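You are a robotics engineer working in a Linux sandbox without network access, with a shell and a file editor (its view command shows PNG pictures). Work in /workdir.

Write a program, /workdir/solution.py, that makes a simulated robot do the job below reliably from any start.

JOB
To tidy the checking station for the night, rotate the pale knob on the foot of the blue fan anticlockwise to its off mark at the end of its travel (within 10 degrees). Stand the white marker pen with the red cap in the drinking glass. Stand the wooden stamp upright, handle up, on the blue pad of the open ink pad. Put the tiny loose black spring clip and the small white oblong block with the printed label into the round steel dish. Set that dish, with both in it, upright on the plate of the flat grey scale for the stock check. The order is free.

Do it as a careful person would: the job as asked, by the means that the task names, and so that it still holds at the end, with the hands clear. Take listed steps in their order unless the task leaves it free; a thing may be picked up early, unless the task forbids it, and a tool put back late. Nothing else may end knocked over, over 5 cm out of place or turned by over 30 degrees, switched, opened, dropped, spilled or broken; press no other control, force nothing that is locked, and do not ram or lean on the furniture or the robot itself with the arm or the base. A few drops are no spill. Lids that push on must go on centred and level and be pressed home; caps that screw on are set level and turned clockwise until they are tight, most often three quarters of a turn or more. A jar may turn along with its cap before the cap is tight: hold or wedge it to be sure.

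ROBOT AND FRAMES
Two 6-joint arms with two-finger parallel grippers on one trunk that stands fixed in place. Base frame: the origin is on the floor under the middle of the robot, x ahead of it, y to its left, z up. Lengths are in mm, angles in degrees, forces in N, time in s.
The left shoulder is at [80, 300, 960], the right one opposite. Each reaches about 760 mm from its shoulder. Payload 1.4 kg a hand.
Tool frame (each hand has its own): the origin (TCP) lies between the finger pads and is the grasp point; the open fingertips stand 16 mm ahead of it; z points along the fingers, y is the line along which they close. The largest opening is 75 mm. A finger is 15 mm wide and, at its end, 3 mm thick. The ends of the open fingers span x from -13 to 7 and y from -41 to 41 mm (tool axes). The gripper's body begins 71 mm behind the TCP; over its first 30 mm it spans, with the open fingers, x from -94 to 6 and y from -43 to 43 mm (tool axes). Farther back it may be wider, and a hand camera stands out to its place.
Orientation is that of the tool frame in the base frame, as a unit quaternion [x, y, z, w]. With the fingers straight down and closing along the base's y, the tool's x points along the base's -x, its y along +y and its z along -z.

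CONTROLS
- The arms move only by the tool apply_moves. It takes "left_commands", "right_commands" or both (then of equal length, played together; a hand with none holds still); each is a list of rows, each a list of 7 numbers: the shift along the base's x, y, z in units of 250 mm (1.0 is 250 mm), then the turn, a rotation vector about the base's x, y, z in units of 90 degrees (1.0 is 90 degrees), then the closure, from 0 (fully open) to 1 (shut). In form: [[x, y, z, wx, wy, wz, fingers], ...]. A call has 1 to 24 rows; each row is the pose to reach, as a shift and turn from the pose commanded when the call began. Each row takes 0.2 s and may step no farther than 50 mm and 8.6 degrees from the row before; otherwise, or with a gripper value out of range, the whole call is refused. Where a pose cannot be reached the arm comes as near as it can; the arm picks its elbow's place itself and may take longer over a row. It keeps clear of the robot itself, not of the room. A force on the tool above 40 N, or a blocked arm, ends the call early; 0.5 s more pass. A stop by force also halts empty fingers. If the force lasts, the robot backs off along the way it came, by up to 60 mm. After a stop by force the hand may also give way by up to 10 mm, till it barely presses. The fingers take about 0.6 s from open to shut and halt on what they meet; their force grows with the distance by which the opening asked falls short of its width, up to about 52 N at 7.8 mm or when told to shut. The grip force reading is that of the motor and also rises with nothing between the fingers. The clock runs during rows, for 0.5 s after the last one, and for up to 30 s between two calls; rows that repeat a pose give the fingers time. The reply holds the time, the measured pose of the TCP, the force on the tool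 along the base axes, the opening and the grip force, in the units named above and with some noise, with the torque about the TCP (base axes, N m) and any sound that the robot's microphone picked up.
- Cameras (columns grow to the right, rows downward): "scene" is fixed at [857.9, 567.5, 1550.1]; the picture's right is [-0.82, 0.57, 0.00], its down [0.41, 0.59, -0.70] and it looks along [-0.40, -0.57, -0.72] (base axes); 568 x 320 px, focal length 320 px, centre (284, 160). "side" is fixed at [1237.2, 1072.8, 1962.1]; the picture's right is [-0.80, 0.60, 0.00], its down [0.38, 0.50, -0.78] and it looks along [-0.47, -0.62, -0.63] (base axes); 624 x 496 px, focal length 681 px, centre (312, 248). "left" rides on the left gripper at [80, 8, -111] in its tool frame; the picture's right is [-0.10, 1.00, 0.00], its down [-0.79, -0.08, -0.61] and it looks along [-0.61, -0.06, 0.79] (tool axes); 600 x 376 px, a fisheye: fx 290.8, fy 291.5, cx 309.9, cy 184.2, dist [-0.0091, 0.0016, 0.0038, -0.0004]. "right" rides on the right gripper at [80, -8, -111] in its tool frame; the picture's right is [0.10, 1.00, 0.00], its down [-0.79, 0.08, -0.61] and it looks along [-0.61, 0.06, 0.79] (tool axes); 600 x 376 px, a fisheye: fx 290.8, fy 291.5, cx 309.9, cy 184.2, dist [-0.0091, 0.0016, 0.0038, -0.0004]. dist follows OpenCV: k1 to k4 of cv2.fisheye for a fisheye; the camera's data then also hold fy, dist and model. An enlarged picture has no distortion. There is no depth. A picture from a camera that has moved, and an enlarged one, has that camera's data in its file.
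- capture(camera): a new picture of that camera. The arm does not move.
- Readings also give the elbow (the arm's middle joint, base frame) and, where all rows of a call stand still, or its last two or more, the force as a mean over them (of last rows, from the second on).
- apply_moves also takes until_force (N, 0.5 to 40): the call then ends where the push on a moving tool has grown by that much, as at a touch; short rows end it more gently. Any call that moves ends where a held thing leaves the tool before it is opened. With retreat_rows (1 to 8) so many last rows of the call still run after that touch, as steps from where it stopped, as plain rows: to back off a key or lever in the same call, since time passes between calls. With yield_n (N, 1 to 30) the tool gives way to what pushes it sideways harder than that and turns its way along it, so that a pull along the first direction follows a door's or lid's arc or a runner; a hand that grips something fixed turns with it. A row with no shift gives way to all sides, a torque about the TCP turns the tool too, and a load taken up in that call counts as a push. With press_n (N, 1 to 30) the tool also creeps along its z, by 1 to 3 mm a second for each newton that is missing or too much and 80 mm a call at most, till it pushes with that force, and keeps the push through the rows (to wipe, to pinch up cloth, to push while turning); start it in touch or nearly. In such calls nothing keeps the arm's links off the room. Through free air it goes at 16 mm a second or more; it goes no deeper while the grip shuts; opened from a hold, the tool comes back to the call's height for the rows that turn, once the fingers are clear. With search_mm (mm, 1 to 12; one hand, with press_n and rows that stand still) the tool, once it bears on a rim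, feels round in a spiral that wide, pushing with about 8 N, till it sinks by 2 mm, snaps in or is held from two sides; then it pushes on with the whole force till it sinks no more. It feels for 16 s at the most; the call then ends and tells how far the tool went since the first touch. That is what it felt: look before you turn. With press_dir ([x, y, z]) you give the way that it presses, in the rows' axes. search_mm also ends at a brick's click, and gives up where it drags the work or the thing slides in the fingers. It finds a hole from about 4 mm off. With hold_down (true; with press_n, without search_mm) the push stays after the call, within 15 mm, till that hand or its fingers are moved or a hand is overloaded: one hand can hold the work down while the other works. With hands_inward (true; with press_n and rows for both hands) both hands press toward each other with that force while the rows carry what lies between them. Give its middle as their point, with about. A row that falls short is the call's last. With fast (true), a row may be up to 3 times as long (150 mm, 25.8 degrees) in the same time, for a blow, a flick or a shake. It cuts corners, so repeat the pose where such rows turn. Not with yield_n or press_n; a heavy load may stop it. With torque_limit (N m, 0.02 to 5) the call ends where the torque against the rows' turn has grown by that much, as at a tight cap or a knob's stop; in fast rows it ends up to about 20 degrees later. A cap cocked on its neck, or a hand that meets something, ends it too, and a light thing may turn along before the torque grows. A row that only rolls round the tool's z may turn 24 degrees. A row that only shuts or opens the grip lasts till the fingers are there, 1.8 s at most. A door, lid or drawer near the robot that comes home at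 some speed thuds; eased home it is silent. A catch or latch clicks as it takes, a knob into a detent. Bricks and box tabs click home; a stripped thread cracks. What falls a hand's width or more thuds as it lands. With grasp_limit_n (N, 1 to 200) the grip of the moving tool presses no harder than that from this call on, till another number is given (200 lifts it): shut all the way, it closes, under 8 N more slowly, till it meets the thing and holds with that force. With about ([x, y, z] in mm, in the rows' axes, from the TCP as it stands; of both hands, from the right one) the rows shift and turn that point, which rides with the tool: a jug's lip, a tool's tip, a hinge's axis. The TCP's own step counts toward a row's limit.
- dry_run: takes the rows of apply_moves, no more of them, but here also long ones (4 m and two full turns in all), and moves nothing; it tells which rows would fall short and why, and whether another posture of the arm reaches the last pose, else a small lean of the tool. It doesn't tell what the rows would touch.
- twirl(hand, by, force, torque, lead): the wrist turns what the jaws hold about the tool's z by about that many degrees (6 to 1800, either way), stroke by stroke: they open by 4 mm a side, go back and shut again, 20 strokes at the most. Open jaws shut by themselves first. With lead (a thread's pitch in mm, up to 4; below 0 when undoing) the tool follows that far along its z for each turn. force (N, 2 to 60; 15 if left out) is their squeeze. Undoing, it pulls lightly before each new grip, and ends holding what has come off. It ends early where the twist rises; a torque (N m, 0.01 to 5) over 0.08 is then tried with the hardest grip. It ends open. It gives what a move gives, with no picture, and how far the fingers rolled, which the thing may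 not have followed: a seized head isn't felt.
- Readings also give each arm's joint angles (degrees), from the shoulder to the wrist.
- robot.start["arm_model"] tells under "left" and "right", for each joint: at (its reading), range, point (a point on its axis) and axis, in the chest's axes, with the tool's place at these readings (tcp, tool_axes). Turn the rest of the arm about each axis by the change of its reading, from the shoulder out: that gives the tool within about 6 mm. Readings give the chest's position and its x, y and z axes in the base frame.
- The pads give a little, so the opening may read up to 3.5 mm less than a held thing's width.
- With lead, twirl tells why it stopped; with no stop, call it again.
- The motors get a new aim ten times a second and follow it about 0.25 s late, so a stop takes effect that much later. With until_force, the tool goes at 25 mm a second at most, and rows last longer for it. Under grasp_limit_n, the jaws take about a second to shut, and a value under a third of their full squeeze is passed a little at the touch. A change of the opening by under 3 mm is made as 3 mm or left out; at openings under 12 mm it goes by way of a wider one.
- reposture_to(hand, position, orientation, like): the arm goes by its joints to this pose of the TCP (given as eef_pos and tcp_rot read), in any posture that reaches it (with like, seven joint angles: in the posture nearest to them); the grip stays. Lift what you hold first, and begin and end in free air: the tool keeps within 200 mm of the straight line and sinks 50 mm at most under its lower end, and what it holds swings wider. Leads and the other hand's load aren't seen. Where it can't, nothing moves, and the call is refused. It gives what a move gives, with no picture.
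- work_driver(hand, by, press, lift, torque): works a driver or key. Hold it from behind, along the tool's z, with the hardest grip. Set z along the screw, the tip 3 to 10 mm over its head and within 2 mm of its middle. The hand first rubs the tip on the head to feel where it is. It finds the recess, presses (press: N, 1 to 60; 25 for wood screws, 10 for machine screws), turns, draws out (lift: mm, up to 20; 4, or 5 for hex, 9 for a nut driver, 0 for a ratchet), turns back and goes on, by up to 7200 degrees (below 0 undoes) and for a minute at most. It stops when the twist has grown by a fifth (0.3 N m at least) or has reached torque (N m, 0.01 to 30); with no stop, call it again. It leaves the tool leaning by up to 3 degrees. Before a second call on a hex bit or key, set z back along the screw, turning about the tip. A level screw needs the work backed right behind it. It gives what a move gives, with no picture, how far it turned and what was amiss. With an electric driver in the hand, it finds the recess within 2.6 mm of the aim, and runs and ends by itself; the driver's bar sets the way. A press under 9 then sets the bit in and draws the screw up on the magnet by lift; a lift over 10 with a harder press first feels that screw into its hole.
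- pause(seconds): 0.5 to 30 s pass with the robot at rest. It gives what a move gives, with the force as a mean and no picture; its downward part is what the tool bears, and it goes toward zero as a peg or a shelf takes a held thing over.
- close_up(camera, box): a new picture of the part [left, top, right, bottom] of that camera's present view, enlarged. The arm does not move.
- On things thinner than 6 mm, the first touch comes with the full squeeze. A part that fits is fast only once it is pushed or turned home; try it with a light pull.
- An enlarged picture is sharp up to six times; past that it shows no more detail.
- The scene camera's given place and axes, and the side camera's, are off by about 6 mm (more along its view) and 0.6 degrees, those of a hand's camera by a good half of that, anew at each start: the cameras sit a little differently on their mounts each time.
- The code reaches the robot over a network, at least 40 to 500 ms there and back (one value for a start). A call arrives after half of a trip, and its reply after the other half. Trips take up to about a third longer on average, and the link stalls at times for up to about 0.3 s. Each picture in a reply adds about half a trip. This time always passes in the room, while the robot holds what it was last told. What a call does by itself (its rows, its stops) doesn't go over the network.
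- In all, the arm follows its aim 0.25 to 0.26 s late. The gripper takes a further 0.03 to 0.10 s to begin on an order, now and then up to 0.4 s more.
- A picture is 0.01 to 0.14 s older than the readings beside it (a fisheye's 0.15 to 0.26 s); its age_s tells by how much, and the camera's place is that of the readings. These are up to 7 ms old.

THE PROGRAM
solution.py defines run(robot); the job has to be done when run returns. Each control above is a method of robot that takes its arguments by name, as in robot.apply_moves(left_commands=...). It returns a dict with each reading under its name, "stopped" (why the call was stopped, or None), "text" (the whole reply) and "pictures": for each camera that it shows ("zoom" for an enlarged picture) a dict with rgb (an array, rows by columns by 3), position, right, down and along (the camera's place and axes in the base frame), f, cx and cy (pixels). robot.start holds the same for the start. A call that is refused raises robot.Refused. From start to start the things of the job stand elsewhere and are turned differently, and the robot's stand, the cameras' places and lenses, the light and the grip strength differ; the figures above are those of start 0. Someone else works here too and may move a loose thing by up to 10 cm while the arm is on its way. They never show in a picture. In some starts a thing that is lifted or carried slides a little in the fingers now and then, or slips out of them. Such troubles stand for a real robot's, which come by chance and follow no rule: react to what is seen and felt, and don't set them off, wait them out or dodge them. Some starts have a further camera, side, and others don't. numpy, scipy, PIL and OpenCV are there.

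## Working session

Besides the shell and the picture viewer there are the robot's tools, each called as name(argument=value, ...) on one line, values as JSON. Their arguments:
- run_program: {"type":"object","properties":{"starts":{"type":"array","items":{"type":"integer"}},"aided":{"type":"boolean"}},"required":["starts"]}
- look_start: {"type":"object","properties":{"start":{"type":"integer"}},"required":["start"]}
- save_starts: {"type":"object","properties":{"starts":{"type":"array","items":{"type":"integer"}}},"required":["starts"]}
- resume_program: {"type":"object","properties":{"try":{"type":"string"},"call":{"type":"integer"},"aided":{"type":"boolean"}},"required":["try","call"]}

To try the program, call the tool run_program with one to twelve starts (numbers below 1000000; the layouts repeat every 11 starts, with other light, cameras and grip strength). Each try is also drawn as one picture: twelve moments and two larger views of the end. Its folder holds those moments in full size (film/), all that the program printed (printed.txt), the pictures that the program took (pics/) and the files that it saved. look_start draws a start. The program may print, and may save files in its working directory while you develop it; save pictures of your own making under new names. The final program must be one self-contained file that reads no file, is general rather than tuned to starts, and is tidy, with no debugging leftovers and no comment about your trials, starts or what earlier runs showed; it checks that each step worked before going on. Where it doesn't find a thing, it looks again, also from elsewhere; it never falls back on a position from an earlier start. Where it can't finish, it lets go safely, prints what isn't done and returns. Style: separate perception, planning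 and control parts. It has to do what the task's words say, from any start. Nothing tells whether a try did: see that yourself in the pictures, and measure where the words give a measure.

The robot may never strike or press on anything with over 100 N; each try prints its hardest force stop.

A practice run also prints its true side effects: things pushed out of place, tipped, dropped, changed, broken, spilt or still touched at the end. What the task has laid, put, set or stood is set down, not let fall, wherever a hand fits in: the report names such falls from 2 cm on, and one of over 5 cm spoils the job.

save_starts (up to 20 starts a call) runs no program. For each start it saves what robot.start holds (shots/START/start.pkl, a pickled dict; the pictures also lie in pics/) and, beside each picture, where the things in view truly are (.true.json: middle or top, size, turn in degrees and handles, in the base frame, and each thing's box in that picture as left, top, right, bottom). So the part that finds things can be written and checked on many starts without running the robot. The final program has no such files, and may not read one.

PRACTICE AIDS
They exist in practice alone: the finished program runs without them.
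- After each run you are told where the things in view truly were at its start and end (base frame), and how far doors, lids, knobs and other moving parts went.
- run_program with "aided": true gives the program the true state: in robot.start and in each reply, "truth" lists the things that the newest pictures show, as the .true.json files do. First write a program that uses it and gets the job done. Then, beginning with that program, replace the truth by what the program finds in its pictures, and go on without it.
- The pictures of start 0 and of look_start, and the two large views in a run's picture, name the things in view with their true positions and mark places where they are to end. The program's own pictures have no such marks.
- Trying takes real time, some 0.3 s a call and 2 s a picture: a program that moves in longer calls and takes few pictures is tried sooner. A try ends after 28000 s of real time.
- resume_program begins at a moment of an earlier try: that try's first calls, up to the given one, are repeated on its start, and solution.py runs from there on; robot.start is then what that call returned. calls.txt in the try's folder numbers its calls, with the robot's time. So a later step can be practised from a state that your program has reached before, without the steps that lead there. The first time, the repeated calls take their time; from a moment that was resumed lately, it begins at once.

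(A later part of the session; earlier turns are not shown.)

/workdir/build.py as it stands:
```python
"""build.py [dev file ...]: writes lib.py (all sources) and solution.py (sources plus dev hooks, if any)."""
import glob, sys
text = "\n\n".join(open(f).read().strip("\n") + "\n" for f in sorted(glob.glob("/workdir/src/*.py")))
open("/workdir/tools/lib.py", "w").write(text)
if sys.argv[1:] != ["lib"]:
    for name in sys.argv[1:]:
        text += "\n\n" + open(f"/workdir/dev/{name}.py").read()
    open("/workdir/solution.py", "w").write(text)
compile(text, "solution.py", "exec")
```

```bash
cd /workdir; sed -n 1,330p src/c_things.py
```

```text
# ======================================================================================================
# Perception: the things, and how they are found
# ======================================================================================================

class Box:
    """A box with rounded upright edges."""

    def __init__(self, low, high, rounding=1.0, colour=None):
        self.middle, self.half = np.add(high, low) / 2, np.subtract(high, low) / 2
        self.rounding, self.colour = rounding, colour
        core = self.half - (rounding, rounding, 0)
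        self.vertices = (self.middle + box_corners(-core, core)[:, None] + circle(rounding, 0, 12)).reshape(-1, 3)

    def distance(self, points):
        over = np.abs(points - self.middle) - self.half + (self.rounding, self.rounding, 0)
        sideways = np.hypot(*np.moveaxis(np.maximum(over[..., :2], 0), -1, 0)) + np.minimum(over[..., :2].max(-1), 0)
        sideways, upward = sideways - self.rounding, over[..., 2]
        return np.hypot(np.maximum(sideways, 0), np.maximum(upward, 0)) + np.minimum(np.maximum(sideways, upward), 0)


class Lathe:
    """A convex profile of (radius, height) points, spun about a pose's z axis; filled to the axis unless hollow."""

    def __init__(self, profile, colour=None, pose=np.eye(4), hollow=False):
        profile = np.array(profile, float)
        self.colour, self.to_local = colour, inverse(pose)
        self.vertices = apply(pose, np.vstack([circle(radius, height, 32) for radius, height in profile]))
        section = profile if hollow else np.vstack([profile, profile * (-1, 1)])
        angles = np.arange(16) * np.pi / 8
        self.normals = np.vstack([ConvexHull(section).equations[:, :2], np.c_[np.cos(angles), np.sin(angles)]])
        self.normals = self.normals[hollow | (self.normals[:, 0] > -1e-6)]
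        self.limits = np.max(section @ self.normals.T, 0)

    def distance(self, points):
        local = apply(self.to_local, points)
        flat = np.stack([np.hypot(local[..., 0], local[..., 1]), local[..., 2]], -1)
        return np.max(flat @ self.normals.T - self.limits, -1)


@dataclass(eq=False)
class Kind:
    """What a thing looks like, with its origin under its middle when it rests as usual.

    It looks the same after a turn by its period. A vessel is known by its rim: a radius, a height and a look. Tumbled
    lists the ways in which it can have fallen over. A match counts if its quality is above the proof.
    """

    name: str
    parts: list
    period: float = 2 * np.pi
    rim: tuple = None
    tumbled: tuple = ()
    proof: float = 0.5

    def __post_init__(self):
        self.vertices = np.vstack([part.vertices for part in self.parts])
        self.vertices = self.vertices[ConvexHull(self.vertices).vertices]
        self.shown = [part for part in self.parts if part.colour]
        points = circle(*self.rim[:2]) if self.rim else np.vstack([part.vertices for part in self.shown])
        self.corners = box_corners(points.min(0), points.max(0))
        self.middle = self.corners.mean(0)
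        self.radius = np.linalg.norm(points - self.middle, axis=-1).max()
        self.box = box_corners(self.vertices.min(0), self.vertices.max(0))

    @cached_property
    def skin(self):
        """Points spread over the outside."""
        edges = self.vertices[ConvexHull(self.vertices).simplices[:, :2]]
        points = np.vstack([self.vertices, *np.linspace(edges[:, 0], edges[:, 1], 12)])
        cells = np.round((points - self.middle) / max(self.radius / 6, 4))
        return points[np.unique(cells, axis=0, return_index=True)[1]]

    def rest(self, tumble=np.eye(4)):
        """The thing's pose over the origin, when it has been turned over in some way."""
        x, y, _ = apply(tumble, self.middle[None])[0]
        return moved(tumble, (-x, -y, -apply(tumble, self.vertices)[:, 2].min()))


@dataclass(eq=False)
class Thing:
    """A thing at some pose, with how well (quality) and how much of it (exposure) some views show there."""

    kind: Kind
    pose: np.ndarray
    quality: float = 1.0
    views: list = field(default_factory=list)
    exposure: float = 0.0

    @property
    def place(self):
        return self.pose[:3, 3]

    @property
    def middle(self):
        return apply(self.pose, self.kind.middle[None])[0]

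    @property
    def tilt(self):
        return np.arccos(np.clip(self.pose[2, 2], -1, 1))

    def distance(self, points):
        local = apply(inverse(self.pose), points)
        return np.min([part.distance(local) for part in self.kind.parts], 0)


ALONG_X = turn(Y, np.pi / 2)
PEN_AXIS = shift(9 * Z) @ ALONG_X
FAN_AXIS = shift([32, 0, 265]) @ ALONG_X
KNOB_SEAT = shift(65 * X)
DIAL, KNOB_TOP, RIDGE = 36.0, 50.0, np.array([15.5, 4.5, 61.3])
PAN_CENTRE, PAD_CENTRE = np.array([18.0, 0, 18]), np.array([0, 0, 14.0])
DISH_FLOOR, GLASS_FLOOR, STAMP_BALL = 13.5, 10.0, 63.0

BLOCK = Kind("block", [Box((-37, -18, 1), (37, 18, 21), 3, "grey"), Box((-36.5, -17.5, 0), (36.5, 17.5, 21)),
                       Box((-36.5, -17.5, 21), (36.5, 17.5, 22), 3, "pale")], np.pi, tumbled=(turn(X, np.pi / 2),))
CLIP = Kind("clip", [Box((-15, -2.3, 0.4), (4, 1.2, 13.6), 0.3, "black"),
                     Box((3, -1.8, 0.4), (14, 1.6, 13.6), 0.3, "black"),
                     Box((13, -1, 1), (19.5, 1.7, 13), 0.8, "black"),
                     *(Lathe([(3.3, low), (3.3, low + 1.8)], "black", shift([-15, 2.8, 0])) for low in (0, 12.2))],
            tumbled=(turn(X, np.pi), turn(X, 1.62), turn(X, -1.44)), proof=0.6)
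PEN = Kind("pen", [Lathe([(8.4, -67.5), (8.4, -59)], "red", PEN_AXIS), Lathe([(8.4, -59), (8.4, 20)], "pale", PEN_AXIS),
                   Lathe([(9.2, 23), (9.2, 64), (7, 67.5)], "red", PEN_AXIS)])
STAMP = Kind("stamp", [Box((-31, -15, 5), (31, 15, 19), 3, "orange"), Box((-30, -15, 0), (30, 15, 5)),
                       Lathe([(8.5, 19), (7.5, 36)], "orange"),
                       Lathe([(7.5, 36), (13.5, 52), (15.5, 62), (14.5, 69), (10.5, 75), (4, 78)], "orange")],
             np.pi, tumbled=(turn(X, np.pi / 2), turn(Y, 106 * DEG)))
DISH = Kind("dish", [Lathe([(60, 0), (66, DISH_FLOOR)]), Lathe([(64, 8), (66, 8), (75, 42), (72, 42)], hollow=True)],
            0, rim=(74, 42, "glint"), proof=0.55)
GLASS = Kind("glass", [Lathe([(34, 0), (35, GLASS_FLOOR)]), Lathe([(31, 0), (34, 0), (40, 92), (37, 92)], hollow=True)],
             0, rim=(38.8, 92, "dark line"), proof=0.4)
PAD = Kind("ink pad", [Box((-31.5, -50.5, 13.5), (31.5, 50.5, 14), 1, "blue"), Box((-36, -55, 0), (36, 55, 15)),
                       Box((38, -54, 0), (108, 54, 6), 1, "grey")])
SCALE = Kind("scale", [Box((-110, -85, 13), (110, 85, 18), 15, "pale"), Box((-108, -83, 0), (108, 83, 13), 15),
                       Box((-99, -30, 18), (-75, 30, 18.2), 1, "green"), Box((-97, -66, 18), (-75, -44, 21), 10)])
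FAN = Kind("fan", [Lathe([(104, 3), (104, 12), (85, 20), (28, 36)], "blue"),
                   Lathe([(34.5, 10), (34.5, 36)], "blue", KNOB_SEAT),
                   Lathe([(24, 36), (17, 120)], "blue"), Lathe([(16, 36), (14, KNOB_TOP)], "pale", KNOB_SEAT),
                   Lathe([(20, 120), (20, 230)]), Lathe([(55, -142), (55, -40)], None, FAN_AXIS),
                   Box((-220, -70, 0), (-95, 70, 15)),
                   Lathe([(60, -55), (110, -40), (136, -6), (136, 6), (122, 28), (90, 47), (35, 58)], None, FAN_AXIS)])
KNOB = Kind("knob", [Lathe([(15.8, 36), (14, KNOB_TOP)], "grey"),
                     Box((-RIDGE[0], -RIDGE[1], KNOB_TOP), RIDGE, 2, "grey")], np.pi)
COUNTER = Kind("counter", [Box((-29, -35, 2), (29, 35, 44), 6, "green"), Box((-32, -48, 0), (32, 48, 2)),
                           Lathe([(12, 55), (12, 61)], "pale", shift([2, 11, 0])),
                           Lathe([(7.5, 54), (7.5, 59)], "red", shift([2, -21, 0])),
                           Box((-12, -30, 44), (16, 25, 56), 12)], proof=0.4)

HOMES = {DISH: SCALE, BLOCK: DISH, CLIP: DISH, STAMP: PAD, PEN: GLASS}
FLOORS = {SCALE: PAN_CENTRE[2], PAD: PAD_CENTRE[2], DISH: DISH_FLOOR}


def level_under(points, things):
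    """The height of what a thing would rest on, if it were let down at some points."""
    level = np.full(points.shape[:-1], BENCH)
    for thing in things:
        if thing.kind in FLOORS:
            floor = thing.place[2] + FLOORS[thing.kind]
            level = np.where(thing.distance(points * (1, 1, 0) + (floor - 2) * Z) < 0, np.maximum(level, floor), level)
    return level


def ramp(values, low, high):
    return np.clip((values - low) / (high - low), 0, 1)


def likeness(tints, colour):
    """From 0 to 1: how well tints (log brightness, red over green, green over blue) match a colour."""
    light, red, yellow = np.moveaxis(tints, -1, 0)
    warmth, green = red + yellow, yellow - red
    neutral = ramp(warmth, 0.28, 0.13) * ramp(warmth, -0.5, -0.25)
    return {"pale": lambda: neutral * ramp(light, 0.1, 0.35),
            "grey": lambda: neutral,
            "green": lambda: neutral * ramp(green, 0.05, 0.12),
            "black": lambda: ramp(light + 2 * warmth, 0.25, -0.1) * ramp(light, 0.15, -0.1) * ramp(warmth, -0.5, -0.25),
            "red": lambda: ramp(green, -0.25, -0.5) * ramp(red, 0.3, 0.5),
            "blue": lambda: ramp(warmth, -0.25, -0.55),
            "orange": lambda: ramp(warmth + green + light / 4, 0.52, 0.72) * ramp(green, -0.1, 0),
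            "wood": lambda: ramp(warmth, 0.12, 0.25) * ramp(green, 0.12, 0.06) * ramp(light, -0.9, -0.6)}[colour]()


def outline(kind, pose, eye, spacing):
    """Points on the edges that a thing shows to an eye, their outward normals and the colours inside of them."""
    if kind.rim:
        count = int(2 * np.pi * kind.rim[0] / spacing)
        points = apply(pose, circle(*kind.rim[:2], count))
        tangents = np.roll(points, -1, 0) - np.roll(points, 1, 0)
        return points, unit(np.cross(tangents, points - eye)), np.full(count, kind.rim[2])
    ahead = apply(pose, kind.middle[None])[0] - eye
    axes = np.linalg.svd(ahead[None])[2][1:]

    def flat(points):
        return (points - eye) @ axes.T * (ahead @ ahead) / np.maximum((points - eye) @ ahead, 1.0)[:, None]

    parts = [apply(pose, part.vertices) for part in kind.shown]
    hulls = [ConvexHull(flat(vertices)) for vertices in parts]
    edges = []
    for part, vertices, hull in zip(kind.shown, parts, hulls):
        loop = vertices[np.r_[hull.vertices, hull.vertices[0]]]
        marks = np.r_[0, np.cumsum(np.linalg.norm(np.diff(flat(loop), axis=0), axis=-1))]
        along = np.linspace(0, marks[-1], int(marks[-1] / spacing) + 4, endpoint=False) + 0.01
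        index = np.searchsorted(marks, along) - 1
        steps = loop[index + 1] - loop[index]
        points = loop[index] + steps * ((along - marks[index]) / np.diff(marks)[index])[:, None]
        normals = unit(np.cross(steps, points - eye))
        normals *= np.sign(np.sum(normals * (points - vertices.mean(0)), -1, keepdims=True))
        keep = np.ones(len(points), bool)
        for other, cover in zip(kind.shown, hulls):
            higher = other.vertices[:, 2].mean() > part.vertices[:, 2].mean() + 1
            if other is not part and (other.colour == part.colour or higher):
                keep &= np.max(flat(points + 1.5 * normals) @ cover.equations[:, :2].T + cover.equations[:, 2], -1) > 0
        edges.append((points[keep], normals[keep], np.full(keep.sum(), part.colour)))
    return [np.concatenate(column) for column in zip(*edges)]


def edge_evidence(view, points, normals, colours, reach):
    """For each edge point and each offset along its normal: how much the picture shows that edge there."""
    pixel = np.linalg.norm(points.mean(0) - view.place) / view.focal[0]
    step = max(reach / 16, 0.6 * pixel, 0.2)
    width = max(int(round((1.6 + pixel) / step)), 2)
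    offsets = step * np.arange(-int(reach / step) - 1 - width, int(reach / step) + 2 + width)
    pixels = view.project(points[:, None] + offsets[:, None] * normals[:, None])
    tints, clear = view.tints(pixels, step / pixel), sample(view.clear, pixels) > 0.99
    windows = np.lib.stride_tricks.sliding_window_view
    light = windows(tints[..., 0], 2 * width + 1, 1)
    if colours[0] == "dark line":
        dip = np.minimum(light[..., 0], light[..., -1]) - light[..., width - 1:width + 2].mean(-1)
        evidence = ramp(dip, 0.03, 0.25)
    elif colours[0] == "glint":
        change = np.linalg.norm(np.diff(tints * (1, 1.5, 1.5), axis=1), axis=-1)
        evidence = np.tanh(np.maximum(windows(change, 2 * width, 1) @ np.hanning(2 * width + 2)[1:-1] - 0.08, 0) / 0.35)
    else:
        match = np.zeros(clear.shape)
        for colour in set(colours):
            match[colours == colour] = likeness(tints[colours == colour], colour)
        by_colour = 0.65 * (1 - match[:, -width:].mean(1, keepdims=True))
        match, tints = windows(match, 2 * width + 1, 1), windows(tints, 2 * width + 1, 1)
        inside, outside = match[..., :width].mean(-1), match[..., -width:].mean(-1)
        contrast = np.linalg.norm(tints[..., :width].mean(-1) - tints[..., -width:].mean(-1), axis=-1)
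        evidence = by_colour * np.maximum(inside - outside, 0) + (1 - by_colour) * inside * np.tanh(contrast / 0.3)
    seen = windows(clear, 2 * width + 1, 1).all(-1)
    return offsets[width:-width], evidence * seen, seen[:, seen.shape[1] // 2], pixel


SIGHT_STEPS = np.r_[np.arange(7, 120, 3), np.arange(120, 600, 25)]


def sightlines(thing, view, others, reach):
    """A thing's edge points that a view can see, with the evidence along their normals."""
    points, normals, colours = outline(thing.kind, thing.pose, view.place, np.clip(thing.kind.radius / 9, 2, 7))
    offsets, evidence, seen, pixel = edge_evidence(view, points, normals, colours, reach)
    for other in others:
        if passes_near(view.place, thing, other):
            steps = SIGHT_STEPS[SIGHT_STEPS < np.linalg.norm(view.place - thing.middle)]
            seen &= other.distance(points[:, None] + steps[:, None] * unit(view.place - points)[:, None]).min(-1) > 0.5
    return points[seen], normals[seen], offsets, evidence[seen], seen.mean(), pixel


def passes_near(eye, thing, other):
    """Whether another thing could be in the way of a look at a thing."""
    way = np.linspace(thing.middle, eye, 12)
    return other.kind is not GLASS and other.distance(way).min() < thing.kind.radius + 20


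LEVEL = np.diag([25, 25, 0, 0, 0, 0.5])
FREE = np.diag([25, 25, 25, 0.4, 0.4, 0.5])
UPRIGHT = np.diag([12, 12, 3, 0.25, 0.25, 0.25])


def fit(thing, views, others=(), reaches=(10, 5, 2.5), freedom=LEVEL):
    """The thing, moved to where its edges lie on those in the views, and rated by how much of them shows.

    The rows of freedom are the shifts and turns (about its middle) by which it is likely to be off.
    """
    thing = Thing(thing.kind, thing.pose, 0.0, list(views))
    views = [view for view in views if view.shows(apply(thing.pose, thing.kind.corners))]
    used = np.zeros(len(freedom))
    for reach in reaches if views else ():
        equations = [edge_equations(thing, view, others, reach) for view in views]
        slopes, misses, weights = (np.concatenate(column) for column in zip(*equations))
        slopes, step = slopes @ freedom.T, np.zeros(len(freedom))
        for tolerance in np.geomspace(reach, max(reach / 6, 0.6), 5):
            weighted = slopes.T * weights / (1 + ((misses - slopes @ step) / tolerance) ** 2) ** 2
            step = np.linalg.solve(weighted @ slopes + np.eye(len(step)), weighted @ misses - used)
        used += step
        thing.pose = moved(pivoted(thing.pose, thing.middle, step @ freedom[:, 3:]), step @ freedom[:, :3])
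    shown = 0.0
    for view in views:
        _, _, offsets, evidence, share, pixel = sightlines(thing, view, others, 2.0)
        if share > 0.25:
            shown += evidence[:, np.abs(offsets) < 1.2 + pixel / 2].max(1).mean() * share / (0.5 + pixel)
            thing.exposure += share / (0.5 + pixel)
    thing.quality = 0.0 if is_dark_side(thing, others) else shown / max(thing.exposure, 0.25)
    return thing


def is_dark_side(thing, others):
    """Whether a match for the clip is rather the dark side of another thing: right by it, and not on top of it."""
    middle = thing.middle[None]
    return (thing.kind is CLIP and not BENCH < level_under(middle, others)[0] < middle[0, 2]
            and any(other.distance(middle)[0] < 9 for other in others))


def edge_equations(thing, view, others, reach):
    """How a thing's edge points move across their edges with its pose, how far they should, and how surely."""
    points, normals, offsets, evidence, share, pixel = sightlines(thing, view, others, reach)
    favoured = evidence * (1 - 0.4 * (offsets / offsets[-1]) ** 2)
    peak = evidence ** 3 * (np.abs(offsets - offsets[favoured.argmax(1), None]) < 1.0 + pixel)
    weights = favoured.max(1) ** 2 / (0.5 + pixel ** 2) * 16 * share / max(len(points), 1)
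    return np.c_[normals, np.cross(points - thing.middle, normals)], peak @ offsets / (peak.sum(1) + 1e-9), weights


def best_fit(kind, poses, views, others=(), reach=10, freedom=LEVEL):
    """The best of the fits that start from many guesses."""
    rough = sorted((fit(Thing(kind, pose), views, others, (reach,), freedom) for pose in poses), key=rating)
    return max((fit(thing, views, others, (0.7 * reach, 0.4 * reach, 2), freedom) for thing in rough[-4:]), key=rating)


def rating(thing):
    return thing.quality


class Plans:
    """Views laid over each other as seen from above, to search a part of the bench in."""

    def __init__(self, views, low, high):
        self.views, self.grid = views, Grid(np.array(low, float), np.array(high, float), 2.0)
        self.layers = {}

    def layer(self, colour, height):
        """How much the views agree on a colour at each place of some height."""
```

```bash
cd /workdir; sed -n 330,610p src/c_things.py; cat /tmp/c1.py
```

```text
        """How much the views agree on a colour at each place of some height."""
        key = colour, int(round(height / 4))
        if key not in self.layers:
            stations = {}
            for view in self.views:
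                pixels, coarseness = view.plan_pixels(self.grid, height)
                weight = cv2.erode(sample(view.clear, pixels), square(3)) * (coarseness < 6) / (1 + coarseness ** 2 / 4)
                if view.place[2] > height + 25 and weight.any():
                    match = self.likeness(view.tints(pixels, 1.5 / np.median(coarseness[weight > 0])), colour)
                    known = stations.get(view.station, 0 * weight[None])
                    stations[view.station] = np.where(weight > known[0], [weight, weight * np.log(match + 0.15)], known)
            weights, total = np.sum([*stations.values(), np.zeros((2, *self.grid.shape), np.float32)], 0)
            layer = (np.exp(total / (weights + 1e-6)) - 0.15) * weights / (weights + 0.05)
            if colour == "black":
                layer = np.maximum(self.small_spots(layer, 0.22), 0.6 * self.small_spots(layer, 0.5))
            self.layers[key] = layer
        return self.layers[key]

    def small_spots(self, layer, threshold):
        """A layer without its long patches, such as leads, edges and shadows."""
        _, labels, boxes, _ = cv2.connectedComponentsWithStats((layer > threshold).astype(np.uint8))
        long = np.hypot(boxes[:, 2], boxes[:, 3]) * self.grid.cell > 75
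        long[0] = False
        return layer * (1 - cv2.dilate(long[labels].astype(np.uint8), square(5)))

    @staticmethod
    def likeness(tints, colour):
        light = np.ascontiguousarray(tints[..., 0])
        if colour == "dark line":
            return ramp(cv2.morphologyEx(light, cv2.MORPH_BLACKHAT, square(5)), 0.05, 0.3)
        if colour == "glint":
            return ramp(cv2.morphologyEx(light, cv2.MORPH_GRADIENT, square(2)), 0.08, 0.45)
        return likeness(tints, colour)

    def patterns(self, kind, pose):
        """For each coloured part: its colour, its height and a kernel that answers to its plan."""
        half = int((kind.radius + np.linalg.norm(kind.middle[:2]) + 16) / self.grid.cell)
        places = self.grid.cell * np.mgrid[-half:half + 1, -half:half + 1].transpose(1, 2, 0)
        if kind.rim:
            off = np.abs(np.linalg.norm(places, axis=-1) - kind.rim[0])
            inside, around = off < 1.6, np.abs(off - 7) < 3
            yield kind.rim[2], kind.rim[1], inside / inside.sum() - around / around.sum()
        for part in kind.shown:
            vertices = apply(pose, part.vertices)
            if np.ptp(vertices[:, 2]) < 60:
                walls = ConvexHull(vertices[:, :2]).equations
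                off = np.max(places @ walls[:, :2].T + walls[:, 2], -1)
                inside, around = off < 0, (off > 3) & (off < 12)
                yield part.colour, vertices[:, 2].mean(), inside / inside.sum() - around / around.sum()

    def guesses(self, kind, rest, level, others, count):
        """The likeliest poses of a thing that rests in some way on a level."""
        period = kind.period if rest[2, 2] > 0.99 else 2 * np.pi
        yaws = np.arange(0, max(period, 0.01), np.clip(7 / kind.radius, 0.1, 0.26))
        poses = turn(Z, yaws) @ rest
        scores = np.array([np.mean([cv2.filter2D(self.layer(colour, level + height), -1, kernel.astype(np.float32))
                                    for colour, height, kernel in self.patterns(kind, pose)], 0) for pose in poses])
        if level == BENCH:
            span = int(2 * (kind.radius + 30) / self.grid.cell)
            scores *= ramp(cv2.blur(self.layer("wood", BENCH), (span, span)), 0.03, 0.15)
        cells = np.argwhere(scores.max(0) > 0.06)
        feet = np.insert(self.grid.places(cells), 2, level + 5, 1)
        wrong = np.abs(level_under(feet, others) - level) > 2
        for other in others:
            wrong |= other.distance(feet) < 4
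        scores[(slice(None), *cells[wrong].T)] = 0
        for _ in range(count):
            index, row, column = np.unravel_index(scores.argmax(), scores.shape)
            if scores[index, row, column] > 0.06:
                yield Thing(kind, moved(poses[index], np.r_[self.grid.places((row, column)), level]))
            alike = np.abs(wrap(yaws - yaws[index], max(period, 0.01))) < 0.6
            scores[alike, max(row - 6, 0):row + 7, max(column - 6, 0):column + 7] = 0

    def find(self, kind, others, level=BENCH, tumbled=False):
        """Matches for a kind of thing on some level, where no other thing is."""
        found = []
        for rest in [kind.rest(tumble) for tumble in kind.tumbled] if tumbled else [np.eye(4)]:
            for guess in self.guesses(kind, rest, level, others, 12):
                if len(found) < 3 or max(thing.quality for thing in found) < 0.72:
                    found.append(fit(guess, best_views(guess, self.views), others, (8, 5, 3, 2)))
        return found


def best_views(thing, views, count=5):
    """The views that show a thing largest, one from each station."""
    corners = apply(thing.pose, thing.kind.corners)
    size = {view: view.shows(corners) ** 2 * view.focal[0] / np.linalg.norm(thing.middle - view.place)
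            for view in views}
    best = {view.station: view for view in sorted(size, key=size.get) if size[view] > 0}
    return sorted(best.values(), key=size.get, reverse=True)[:count]


class Clutter:
    """Places amid the bench where no view shows its wood and no known thing stands: something low lies there."""

    TOP = BENCH + 45

    def __init__(self, views, things):
        self.grid = Grid(np.array([200.0, -700.0]), np.array([920.0, 760.0]), 4.0)
        wood, seen = np.zeros((2, *self.grid.shape), np.float32)
        for view in views:
            pixels, coarseness = view.plan_pixels(self.grid, BENCH)
            shown = (sample(view.clear, pixels) > 0.99) & (coarseness < 8)
            wood += shown * likeness(view.tints(pixels, 2), "wood")
            seen += shown
        free = (wood > 0.5) & (wood > 0.15 * seen)
        bench = np.zeros(self.grid.shape, np.uint8)
        fill_hull(bench, np.argwhere(cv2.erode(free.astype(np.uint8), square(9)))[:, ::-1], 1)
        cells = np.argwhere(bench & ~free & (seen > 0))
        for thing in things:
            cells = cells[thing.distance(np.insert(self.grid.places(cells), 2, BENCH + 12, 1)) > 30]
        covered = np.zeros(self.grid.shape, np.uint8)
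        covered[tuple(cells.T)] = 1
        covered = cv2.morphologyEx(covered, cv2.MORPH_OPEN, square(7))
        self.away = np.minimum(cv2.distanceTransform(1 - covered, cv2.DIST_L2, 5) * self.grid.cell, 200)

    def distance(self, points):
        pixels = np.clip(self.grid.pixels(points).round().astype(int), 0, np.array(self.grid.shape[::-1]) - 1)
        away, above = self.away[pixels[..., 1], pixels[..., 0]], points[..., 2] - self.TOP
        return np.where(away > 0, np.hypot(away, np.maximum(above, 0)), above)


class Workplace:
    """Keeps track of the things on the bench."""

    KINDS = (FAN, SCALE, DISH, PAD, COUNTER, GLASS, BLOCK, PEN, STAMP, CLIP)
    LOW, HIGH = np.array([270, -560]), np.array([840, 600])

    def __init__(self):
        self.things = {}
        self.missing = set(self.KINDS)
        self.clutter = None

    def others(self, *kinds):
        return [thing for thing in self.things.values() if thing.kind not in kinds]

    def contents(self, kind):
        """The kinds of thing that lie in the dish, if that is what is asked about."""
        return [part for part in (CLIP, BLOCK) if kind is DISH and self.is_placed(part)]

    def note(self, thing):
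        """Notes a thing's new pose. What lies in it has gone along."""
        for part in self.contents(thing.kind):
            self.things[part].pose = thing.pose @ inverse(self.things[DISH].pose) @ self.things[part].pose
        self.things[thing.kind] = thing

    def survey(self, views):
        """Looks all over the bench for the missing things."""
        plans = Plans(views, self.LOW, self.HIGH)
        for kind in self.KINDS:
            if kind in self.missing:
                self.search(kind, plans)

    def search_near(self, lost, views, reach=170):
        """Looks for a thing around the place where it was last seen."""
        self.things[lost.kind] = lost
        low = np.clip(lost.middle[:2] - reach, self.LOW, self.HIGH - reach)
        return self.search(lost.kind, Plans(views, low, np.minimum(low + 2 * reach, self.HIGH)))

    def search(self, kind, plans):
        """Looks for a thing on the bench, on other things and in its home, standing as usual or fallen over."""
        others = self.others(kind)
        floors = [thing.place[2] + FLOORS[thing.kind] for thing in others if thing.kind in FLOORS and kind in HOMES]
        last = level_under(self.things[kind].middle[None], others)[0] if kind in self.things else BENCH
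        rests = itertools.product((False, True), (BENCH, *floors))
        found = []
        for tumbled, level in sorted(rests, key=lambda rest: rest[1] != last):
            if all(thing.quality < 0.72 for thing in found):
                found += plans.find(kind, others, level, tumbled)
        if kind in (PEN, BLOCK) and HOMES[kind] in self.things and all(thing.quality < 0.72 for thing in found):
            found.append(self.fit_at_home(kind, plans.views))
        return bool(found) and self.accept(max(found, key=rating))

    def fit_at_home(self, kind, views):
        """The best match for the pen as it may lean in the glass, or for the block as it may lie in the dish."""
        foot = self.things[HOMES[kind]].place
        if kind is PEN:
            ends, leans, ways = combinations((-1, 1), degrees(12, 30, 18), degrees(0, 330, 30))
            feet = foot + (GLASS_FLOOR + 4) * Z - 36 * np.tan(leans)[:, None] * heading(ways)
            poses, freedom = shift(feet) @ turn(Z, ways) @ turn(Y, leans) @ pen_on_end(ends), UPRIGHT
        else:
            spots = foot + np.vstack([DISH_FLOOR * Z, circle(20, DISH_FLOOR, 6)])
            poses, freedom = (shift(spots)[:, None] @ turn(Z, degrees(0, 160, 20))).reshape(-1, 4, 4), LEVEL
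        return best_fit(kind, poses, best_views(Thing(kind, poses[0]), views, 3), self.others(kind), 12, freedom)

    def match(self, kind, views):
        """A thing as new views show it about where it was."""
        if kind is PEN and self.is_placed(PEN):
            return self.fit_at_home(PEN, views)
        known, others = self.things[kind], self.others(kind)
        views = best_views(known, views)
        flips = pivoted(known.pose, known.middle, np.pi * known.pose[:3, :3].T) if kind is CLIP else ()
        thing = best_fit(kind, [known.pose, *flips], views, others)
        if self.is_placed(kind) and len(views) > 1 and thing.quality < 0.7:
            tilted = fit(thing, views, others, (10, 7, 4, 2), FREE)
            if tilted.quality > thing.quality + 0.12 and np.linalg.norm(tilted.middle - known.middle) < 22:
                return tilted
        return thing

    def accept(self, thing):
        """Takes a match as the thing's new pose, if it is good enough."""
        if thing.quality > thing.kind.proof:
            self.note(thing)
            self.missing.discard(thing.kind)
        return thing.quality > thing.kind.proof

    def is_covered(self, kind):
        """Whether this is the clip, in the dish, with the block lying over it."""
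        return (kind is CLIP and self.contents(DISH) == [CLIP, BLOCK]
                and self.things[BLOCK].distance(self.things[CLIP].middle[None])[0] < 3)

    def is_placed(self, kind):
        """Whether a thing, as last seen, is where it belongs."""
        if kind not in self.things or HOMES.get(kind) not in self.things:
            return False
        thing = self.things[kind]
        pose = inverse(self.things[HOMES[kind]].pose) @ thing.pose
        points, middle = apply(pose, kind.vertices), apply(pose, kind.middle[None])[0]
        lowest = points[points[:, 2].argmin()]
        if kind is PEN:
            return np.hypot(*lowest[:2]) < 42 and abs(pose[2, 0]) > 0.7
        if kind is STAMP:
            return thing.tilt < 10 * DEG and np.all(np.abs(middle[:2]) < (12, 18)) and lowest[2] > 7
        if kind is DISH:
            return thing.tilt < 6 * DEG and np.all(np.abs(middle - PAN_CENTRE)[:2] < 18) and lowest[2] > 9
        return np.hypot(*middle[:2]) < 62 and 0 < middle[2] < 42


def pen_on_end(upper_end):
    """The pen's pose when it stands at the origin with its cap up (1) or down (-1)."""
    return shift(67.5 * Z) @ turn(Y, -upper_end * np.pi / 2) @ shift(-9 * Z)


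def read_knob(fan, views):
    """The knob, and how far its ridge stands clockwise of the off mark."""
    seat = Thing(KNOB, fan.pose @ KNOB_SEAT)
    views = best_views(seat, views)
    knob = best_fit(KNOB, seat.pose @ turn(Z, degrees(0, 160, 20)), views, (), 7)
    if knob.quality < KNOB.proof:
        raise Trouble("the fan's knob cannot be made out")
    off = find_off_mark(knob.place, yaw_of(fan.pose) + np.pi, views)
    return knob, wrap(off - yaw_of(knob.pose) - 70 * DEG, np.pi) + 70 * DEG


def find_off_mark(axis, expected, views):
    """The direction of the figure 0 on the dial. The figures 1 and 2 follow it clockwise, 60 degrees apart."""
    ways = expected + degrees(-150, 30, 1)
    ring = axis + DIAL * Z + np.arange(23.5, 30)[:, None, None] * heading(ways)
    ink = np.zeros(len(ways))
    for view in views:
        pixels = view.project(ring)
        red = sample(view.rgb, pixels)[..., 0] * (sample(view.clear, pixels) > 0.99)
        ink += cv2.morphologyEx(red, cv2.MORPH_TOPHAT, np.ones((1, 15), np.uint8)).mean(0)
    ink = np.convolve(ink, np.hanning(21), "same")
    comb = ink[20:41] + ink[80:101] + ink[140:161]
    return ways[140 + comb.argmax()] if 0 < comb.argmax() < 20 else expected


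def fit_load(load, tool, views):
    """A held thing, in the tool's frame, where views show it. It may have slid, swung or sagged between the pads."""
    expected, pads, (x, y, z) = tool @ load.pose, apply(tool, PAD_SPOT[None])[0], tool[:3, :3].T
    turns = np.array([0.09 * x, 0.12 * y, 0.07 * z])
    freedom = np.block([[np.array([2.5 * x, y, 2.5 * z]), np.zeros((3, 3))],
                        [np.cross(turns, apply(expected, load.kind.middle[None]) - pads), turns]])
    views = best_views(Thing(load.kind, expected), views)
    seen = fit(Thing(load.kind, expected), views, (), (5, 3, 2), freedom)
    if seen.quality < 0.8:
        most = 12 if load.kind is DISH else 72
        slides, swings, sags = combinations((0, 8), degrees(-most, most, 12), degrees(-7, 7, 7))
        poses = moved(expected, slides[:, None] * unit(y[2] * y - Z))
        poses = pivoted(poses, pads, swings[:, None] * y + sags[:, None] * x)
        other = best_fit(load.kind, poses, views, (), 7, freedom)
        seen = other if other.quality > max(seen.quality + 0.08, 0.6) else seen
    return Thing(load.kind, inverse(tool) @ seen.pose, seen.quality, views)
import sys; sys.path.insert(0,'/workdir/tools')
from replay import *
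for w in sys.argv[1:]:
    hands,T,cl=run_world(w); print(w,{t.kind.name:(t.place.round(),round(np.degrees(yaw_of(t.pose)))) for t in T.values() if t.kind in (CLIP,DISH,BLOCK,COUNTER,SCALE,GLASS)})
    ob=Obstacles(T.values(),cl)
    for s,h in hands.items():
        G=plan_grasps(h,T[CLIP],ob); print(s,len(G))
        for g in G[:4]:
            r=plan_release(h,g,T[DISH],ob)
            print(f"  {g.cost:.1f}",describe(h,g.pose),g.pose[:3,2],why(h,ways_in(g.pose[None],g.approach[None])[0],g.opening,T,cl,None,760),'| rel',r and f"{r.cost:.1f}")
```

```bash
cd /workdir; export OMP_NUM_THREADS=1; python build.py lib; ls runs/021_start149 | head -60; cat runs/021_start149/log.txt | tail -30; ls runs/021_start154/world*; timeout 500 python /tmp/c1.py $(ls runs/021_start149/world_*.pkl | tail -1) $(ls runs/021_start154/world_*.pkl | tail -1)
```

```text
calls.txt
film
film.png
fit_035_match_dish.pkl
fit_035_match_dish_0.jpg
fit_040_match_clip.pkl
fit_040_match_clip_0.jpg
fit_043_aim_clip.pkl
fit_043_aim_clip_0.jpg
fit_046_aim_clip.pkl
fit_046_aim_clip_0.jpg
fit_061_match_dish.pkl
fit_061_match_dish_0.jpg
fit_066_match_clip.pkl
fit_066_match_clip_0.jpg
fit_070_match_clip.pkl
fit_070_match_clip_0.jpg
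fit_070_match_clip_1.jpg
fit_071_search_clip.pkl
fit_071_search_clip_0.jpg
fit_071_search_clip_1.jpg
fit_071_search_clip_2.jpg
fit_074_match_clip.pkl
fit_074_match_clip_0.jpg
fit_077_match_clip.pkl
fit_077_match_clip_0.jpg
fit_080_match_clip.pkl
fit_080_match_clip_0.jpg
fit_083_match_clip.pkl
fit_083_match_clip_0.jpg
fit_086_match_clip.pkl
fit_086_match_clip_0.jpg
fit_089_match_clip.pkl
fit_089_match_clip_0.jpg
fit_092_match_clip.pkl
fit_092_match_clip_0.jpg
fit_095_match_clip.pkl
fit_095_match_clip_0.jpg
log.txt
pics
printed.txt
sends.pkl
solution.py
start.pkl
world_054.pkl
world_077.pkl
world_080.pkl
world_083.pkl
world_086.pkl
world_089.pkl
world_092.pkl
world_095.pkl
[83 175s] plan_transfer clip left none 
[83 175s] plan_transfer clip right none 
[83 175s] plan_route 1 legs to r [ 548. -166.  843.] p10 j5 -3 j6 -75 r18 
[85 178s] calib [ 0.1 -0.1  0.3] support 901 model [-0.1  0.  -0.2]
[86 178s] match clip [ 567.7 -168.2  764.5] yaw -69 tilt 93 q0.83 e1.5 v1 moved [-0.3 -0.3  0. ] 0.3d true [ 578. -156.  762.] 
[86 178s]   TROUBLE in bring_home there is no way to bring the clip to the dish
[86 178s] attempt ==== clip False 
[86 178s] plan_transfer clip left none 
[86 178s] plan_transfer clip right none 
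[86 178s] plan_route 1 legs to r [ 547. -166.  843.] p10 j5 -3 j6 -75 r18 
[88 182s] calib [-0.   0.1  0.1] support 917 model [-0.  -0.  -0.1]
[89 182s] match clip [ 567.7 -168.1  764.5] yaw -69 tilt 93 q0.84 e1.5 v1 moved [0.  0.1 0. ] 0.1d true [ 578. -156.  762.] 
[89 182s]   TROUBLE in bring_home there is no way to bring the clip to the dish
[89 182s] attempt ==== clip False 
[89 182s] plan_transfer clip left none 
[89 182s] plan_transfer clip right none 
[89 182s] plan_route 1 legs to r [ 547. -166.  843.] p10 j5 -3 j6 -75 r18 
[91 186s] calib [ 0.   0.5 -0.6] support 999 model [-0.  -0.1  0.2]
[92 186s] match clip [ 567.5 -168.1  764.5] yaw -69 tilt 93 q0.83 e1.5 v1 moved [-0.3 -0.   0. ] 0.0d true [ 578. -156.  762.] 
[92 186s]   TROUBLE in bring_home there is no way to bring the clip to the dish
[92 186s] attempt ==== clip False 
[92 186s] plan_transfer clip left none 
[92 186s] plan_transfer clip right none 
[92 186s] plan_route 1 legs to r [ 547. -166.  843.] p10 j5 -3 j6 -75 r18 
[94 190s] calib [-0.  -0.5 -0. ] support 1005 model [-0.   0.2  0.1]
[95 190s] match clip [ 567.6 -168.1  764.5] yaw -69 tilt 93 q0.84 e1.5 v1 moved [ 0.1 -0.   0. ] 0.1d true [ 578. -156.  762.] 
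[95 190s]   TROUBLE in bring_home there is no way to bring the clip to the dish
[95 190s] attempt ==== clip False 
[95 190s] plan_route 1 legs to r [ 230. -430. 1000.] p20 j5 -0 j6 -1 r25 
[96 197s] end ['clip']
runs/021_start154/world_061.pkl
runs/021_start154/world_085.pkl
runs/021_start154/world_090.pkl
runs/021_start154/world_093.pkl
runs/021_start154/world_096.pkl
runs/021_start154/world_099.pkl
runs/021_start154/world_102.pkl
runs/021_start154/world_105.pkl
runs/021_start149/world_095.pkl {'scale': (array([ 423., -207.,  760.]), -1), 'dish': (array([ 361., -420.,  760.]), 0), 'counter': (array([ 660., -172.,  760.]), -2), 'glass': (array([614., 111., 760.]), 0), 'block': (array([ 510., -379.,  760.]), 85), 'clip': (array([ 574., -165.,  763.]), -69)}
left 0
right 0
runs/021_start154/world_105.pkl {'scale': (array([492.,  -6., 760.]), -1), 'dish': (array([ 441., -232.,  760.]), 0), 'counter': (array([727.,  29., 760.]), 3), 'glass': (array([592., 278., 760.]), 0), 'block': (array([ 601., -188.,  760.]), 89), 'clip': (array([648.,  40., 763.]), -38)}
left 0
right 0
```

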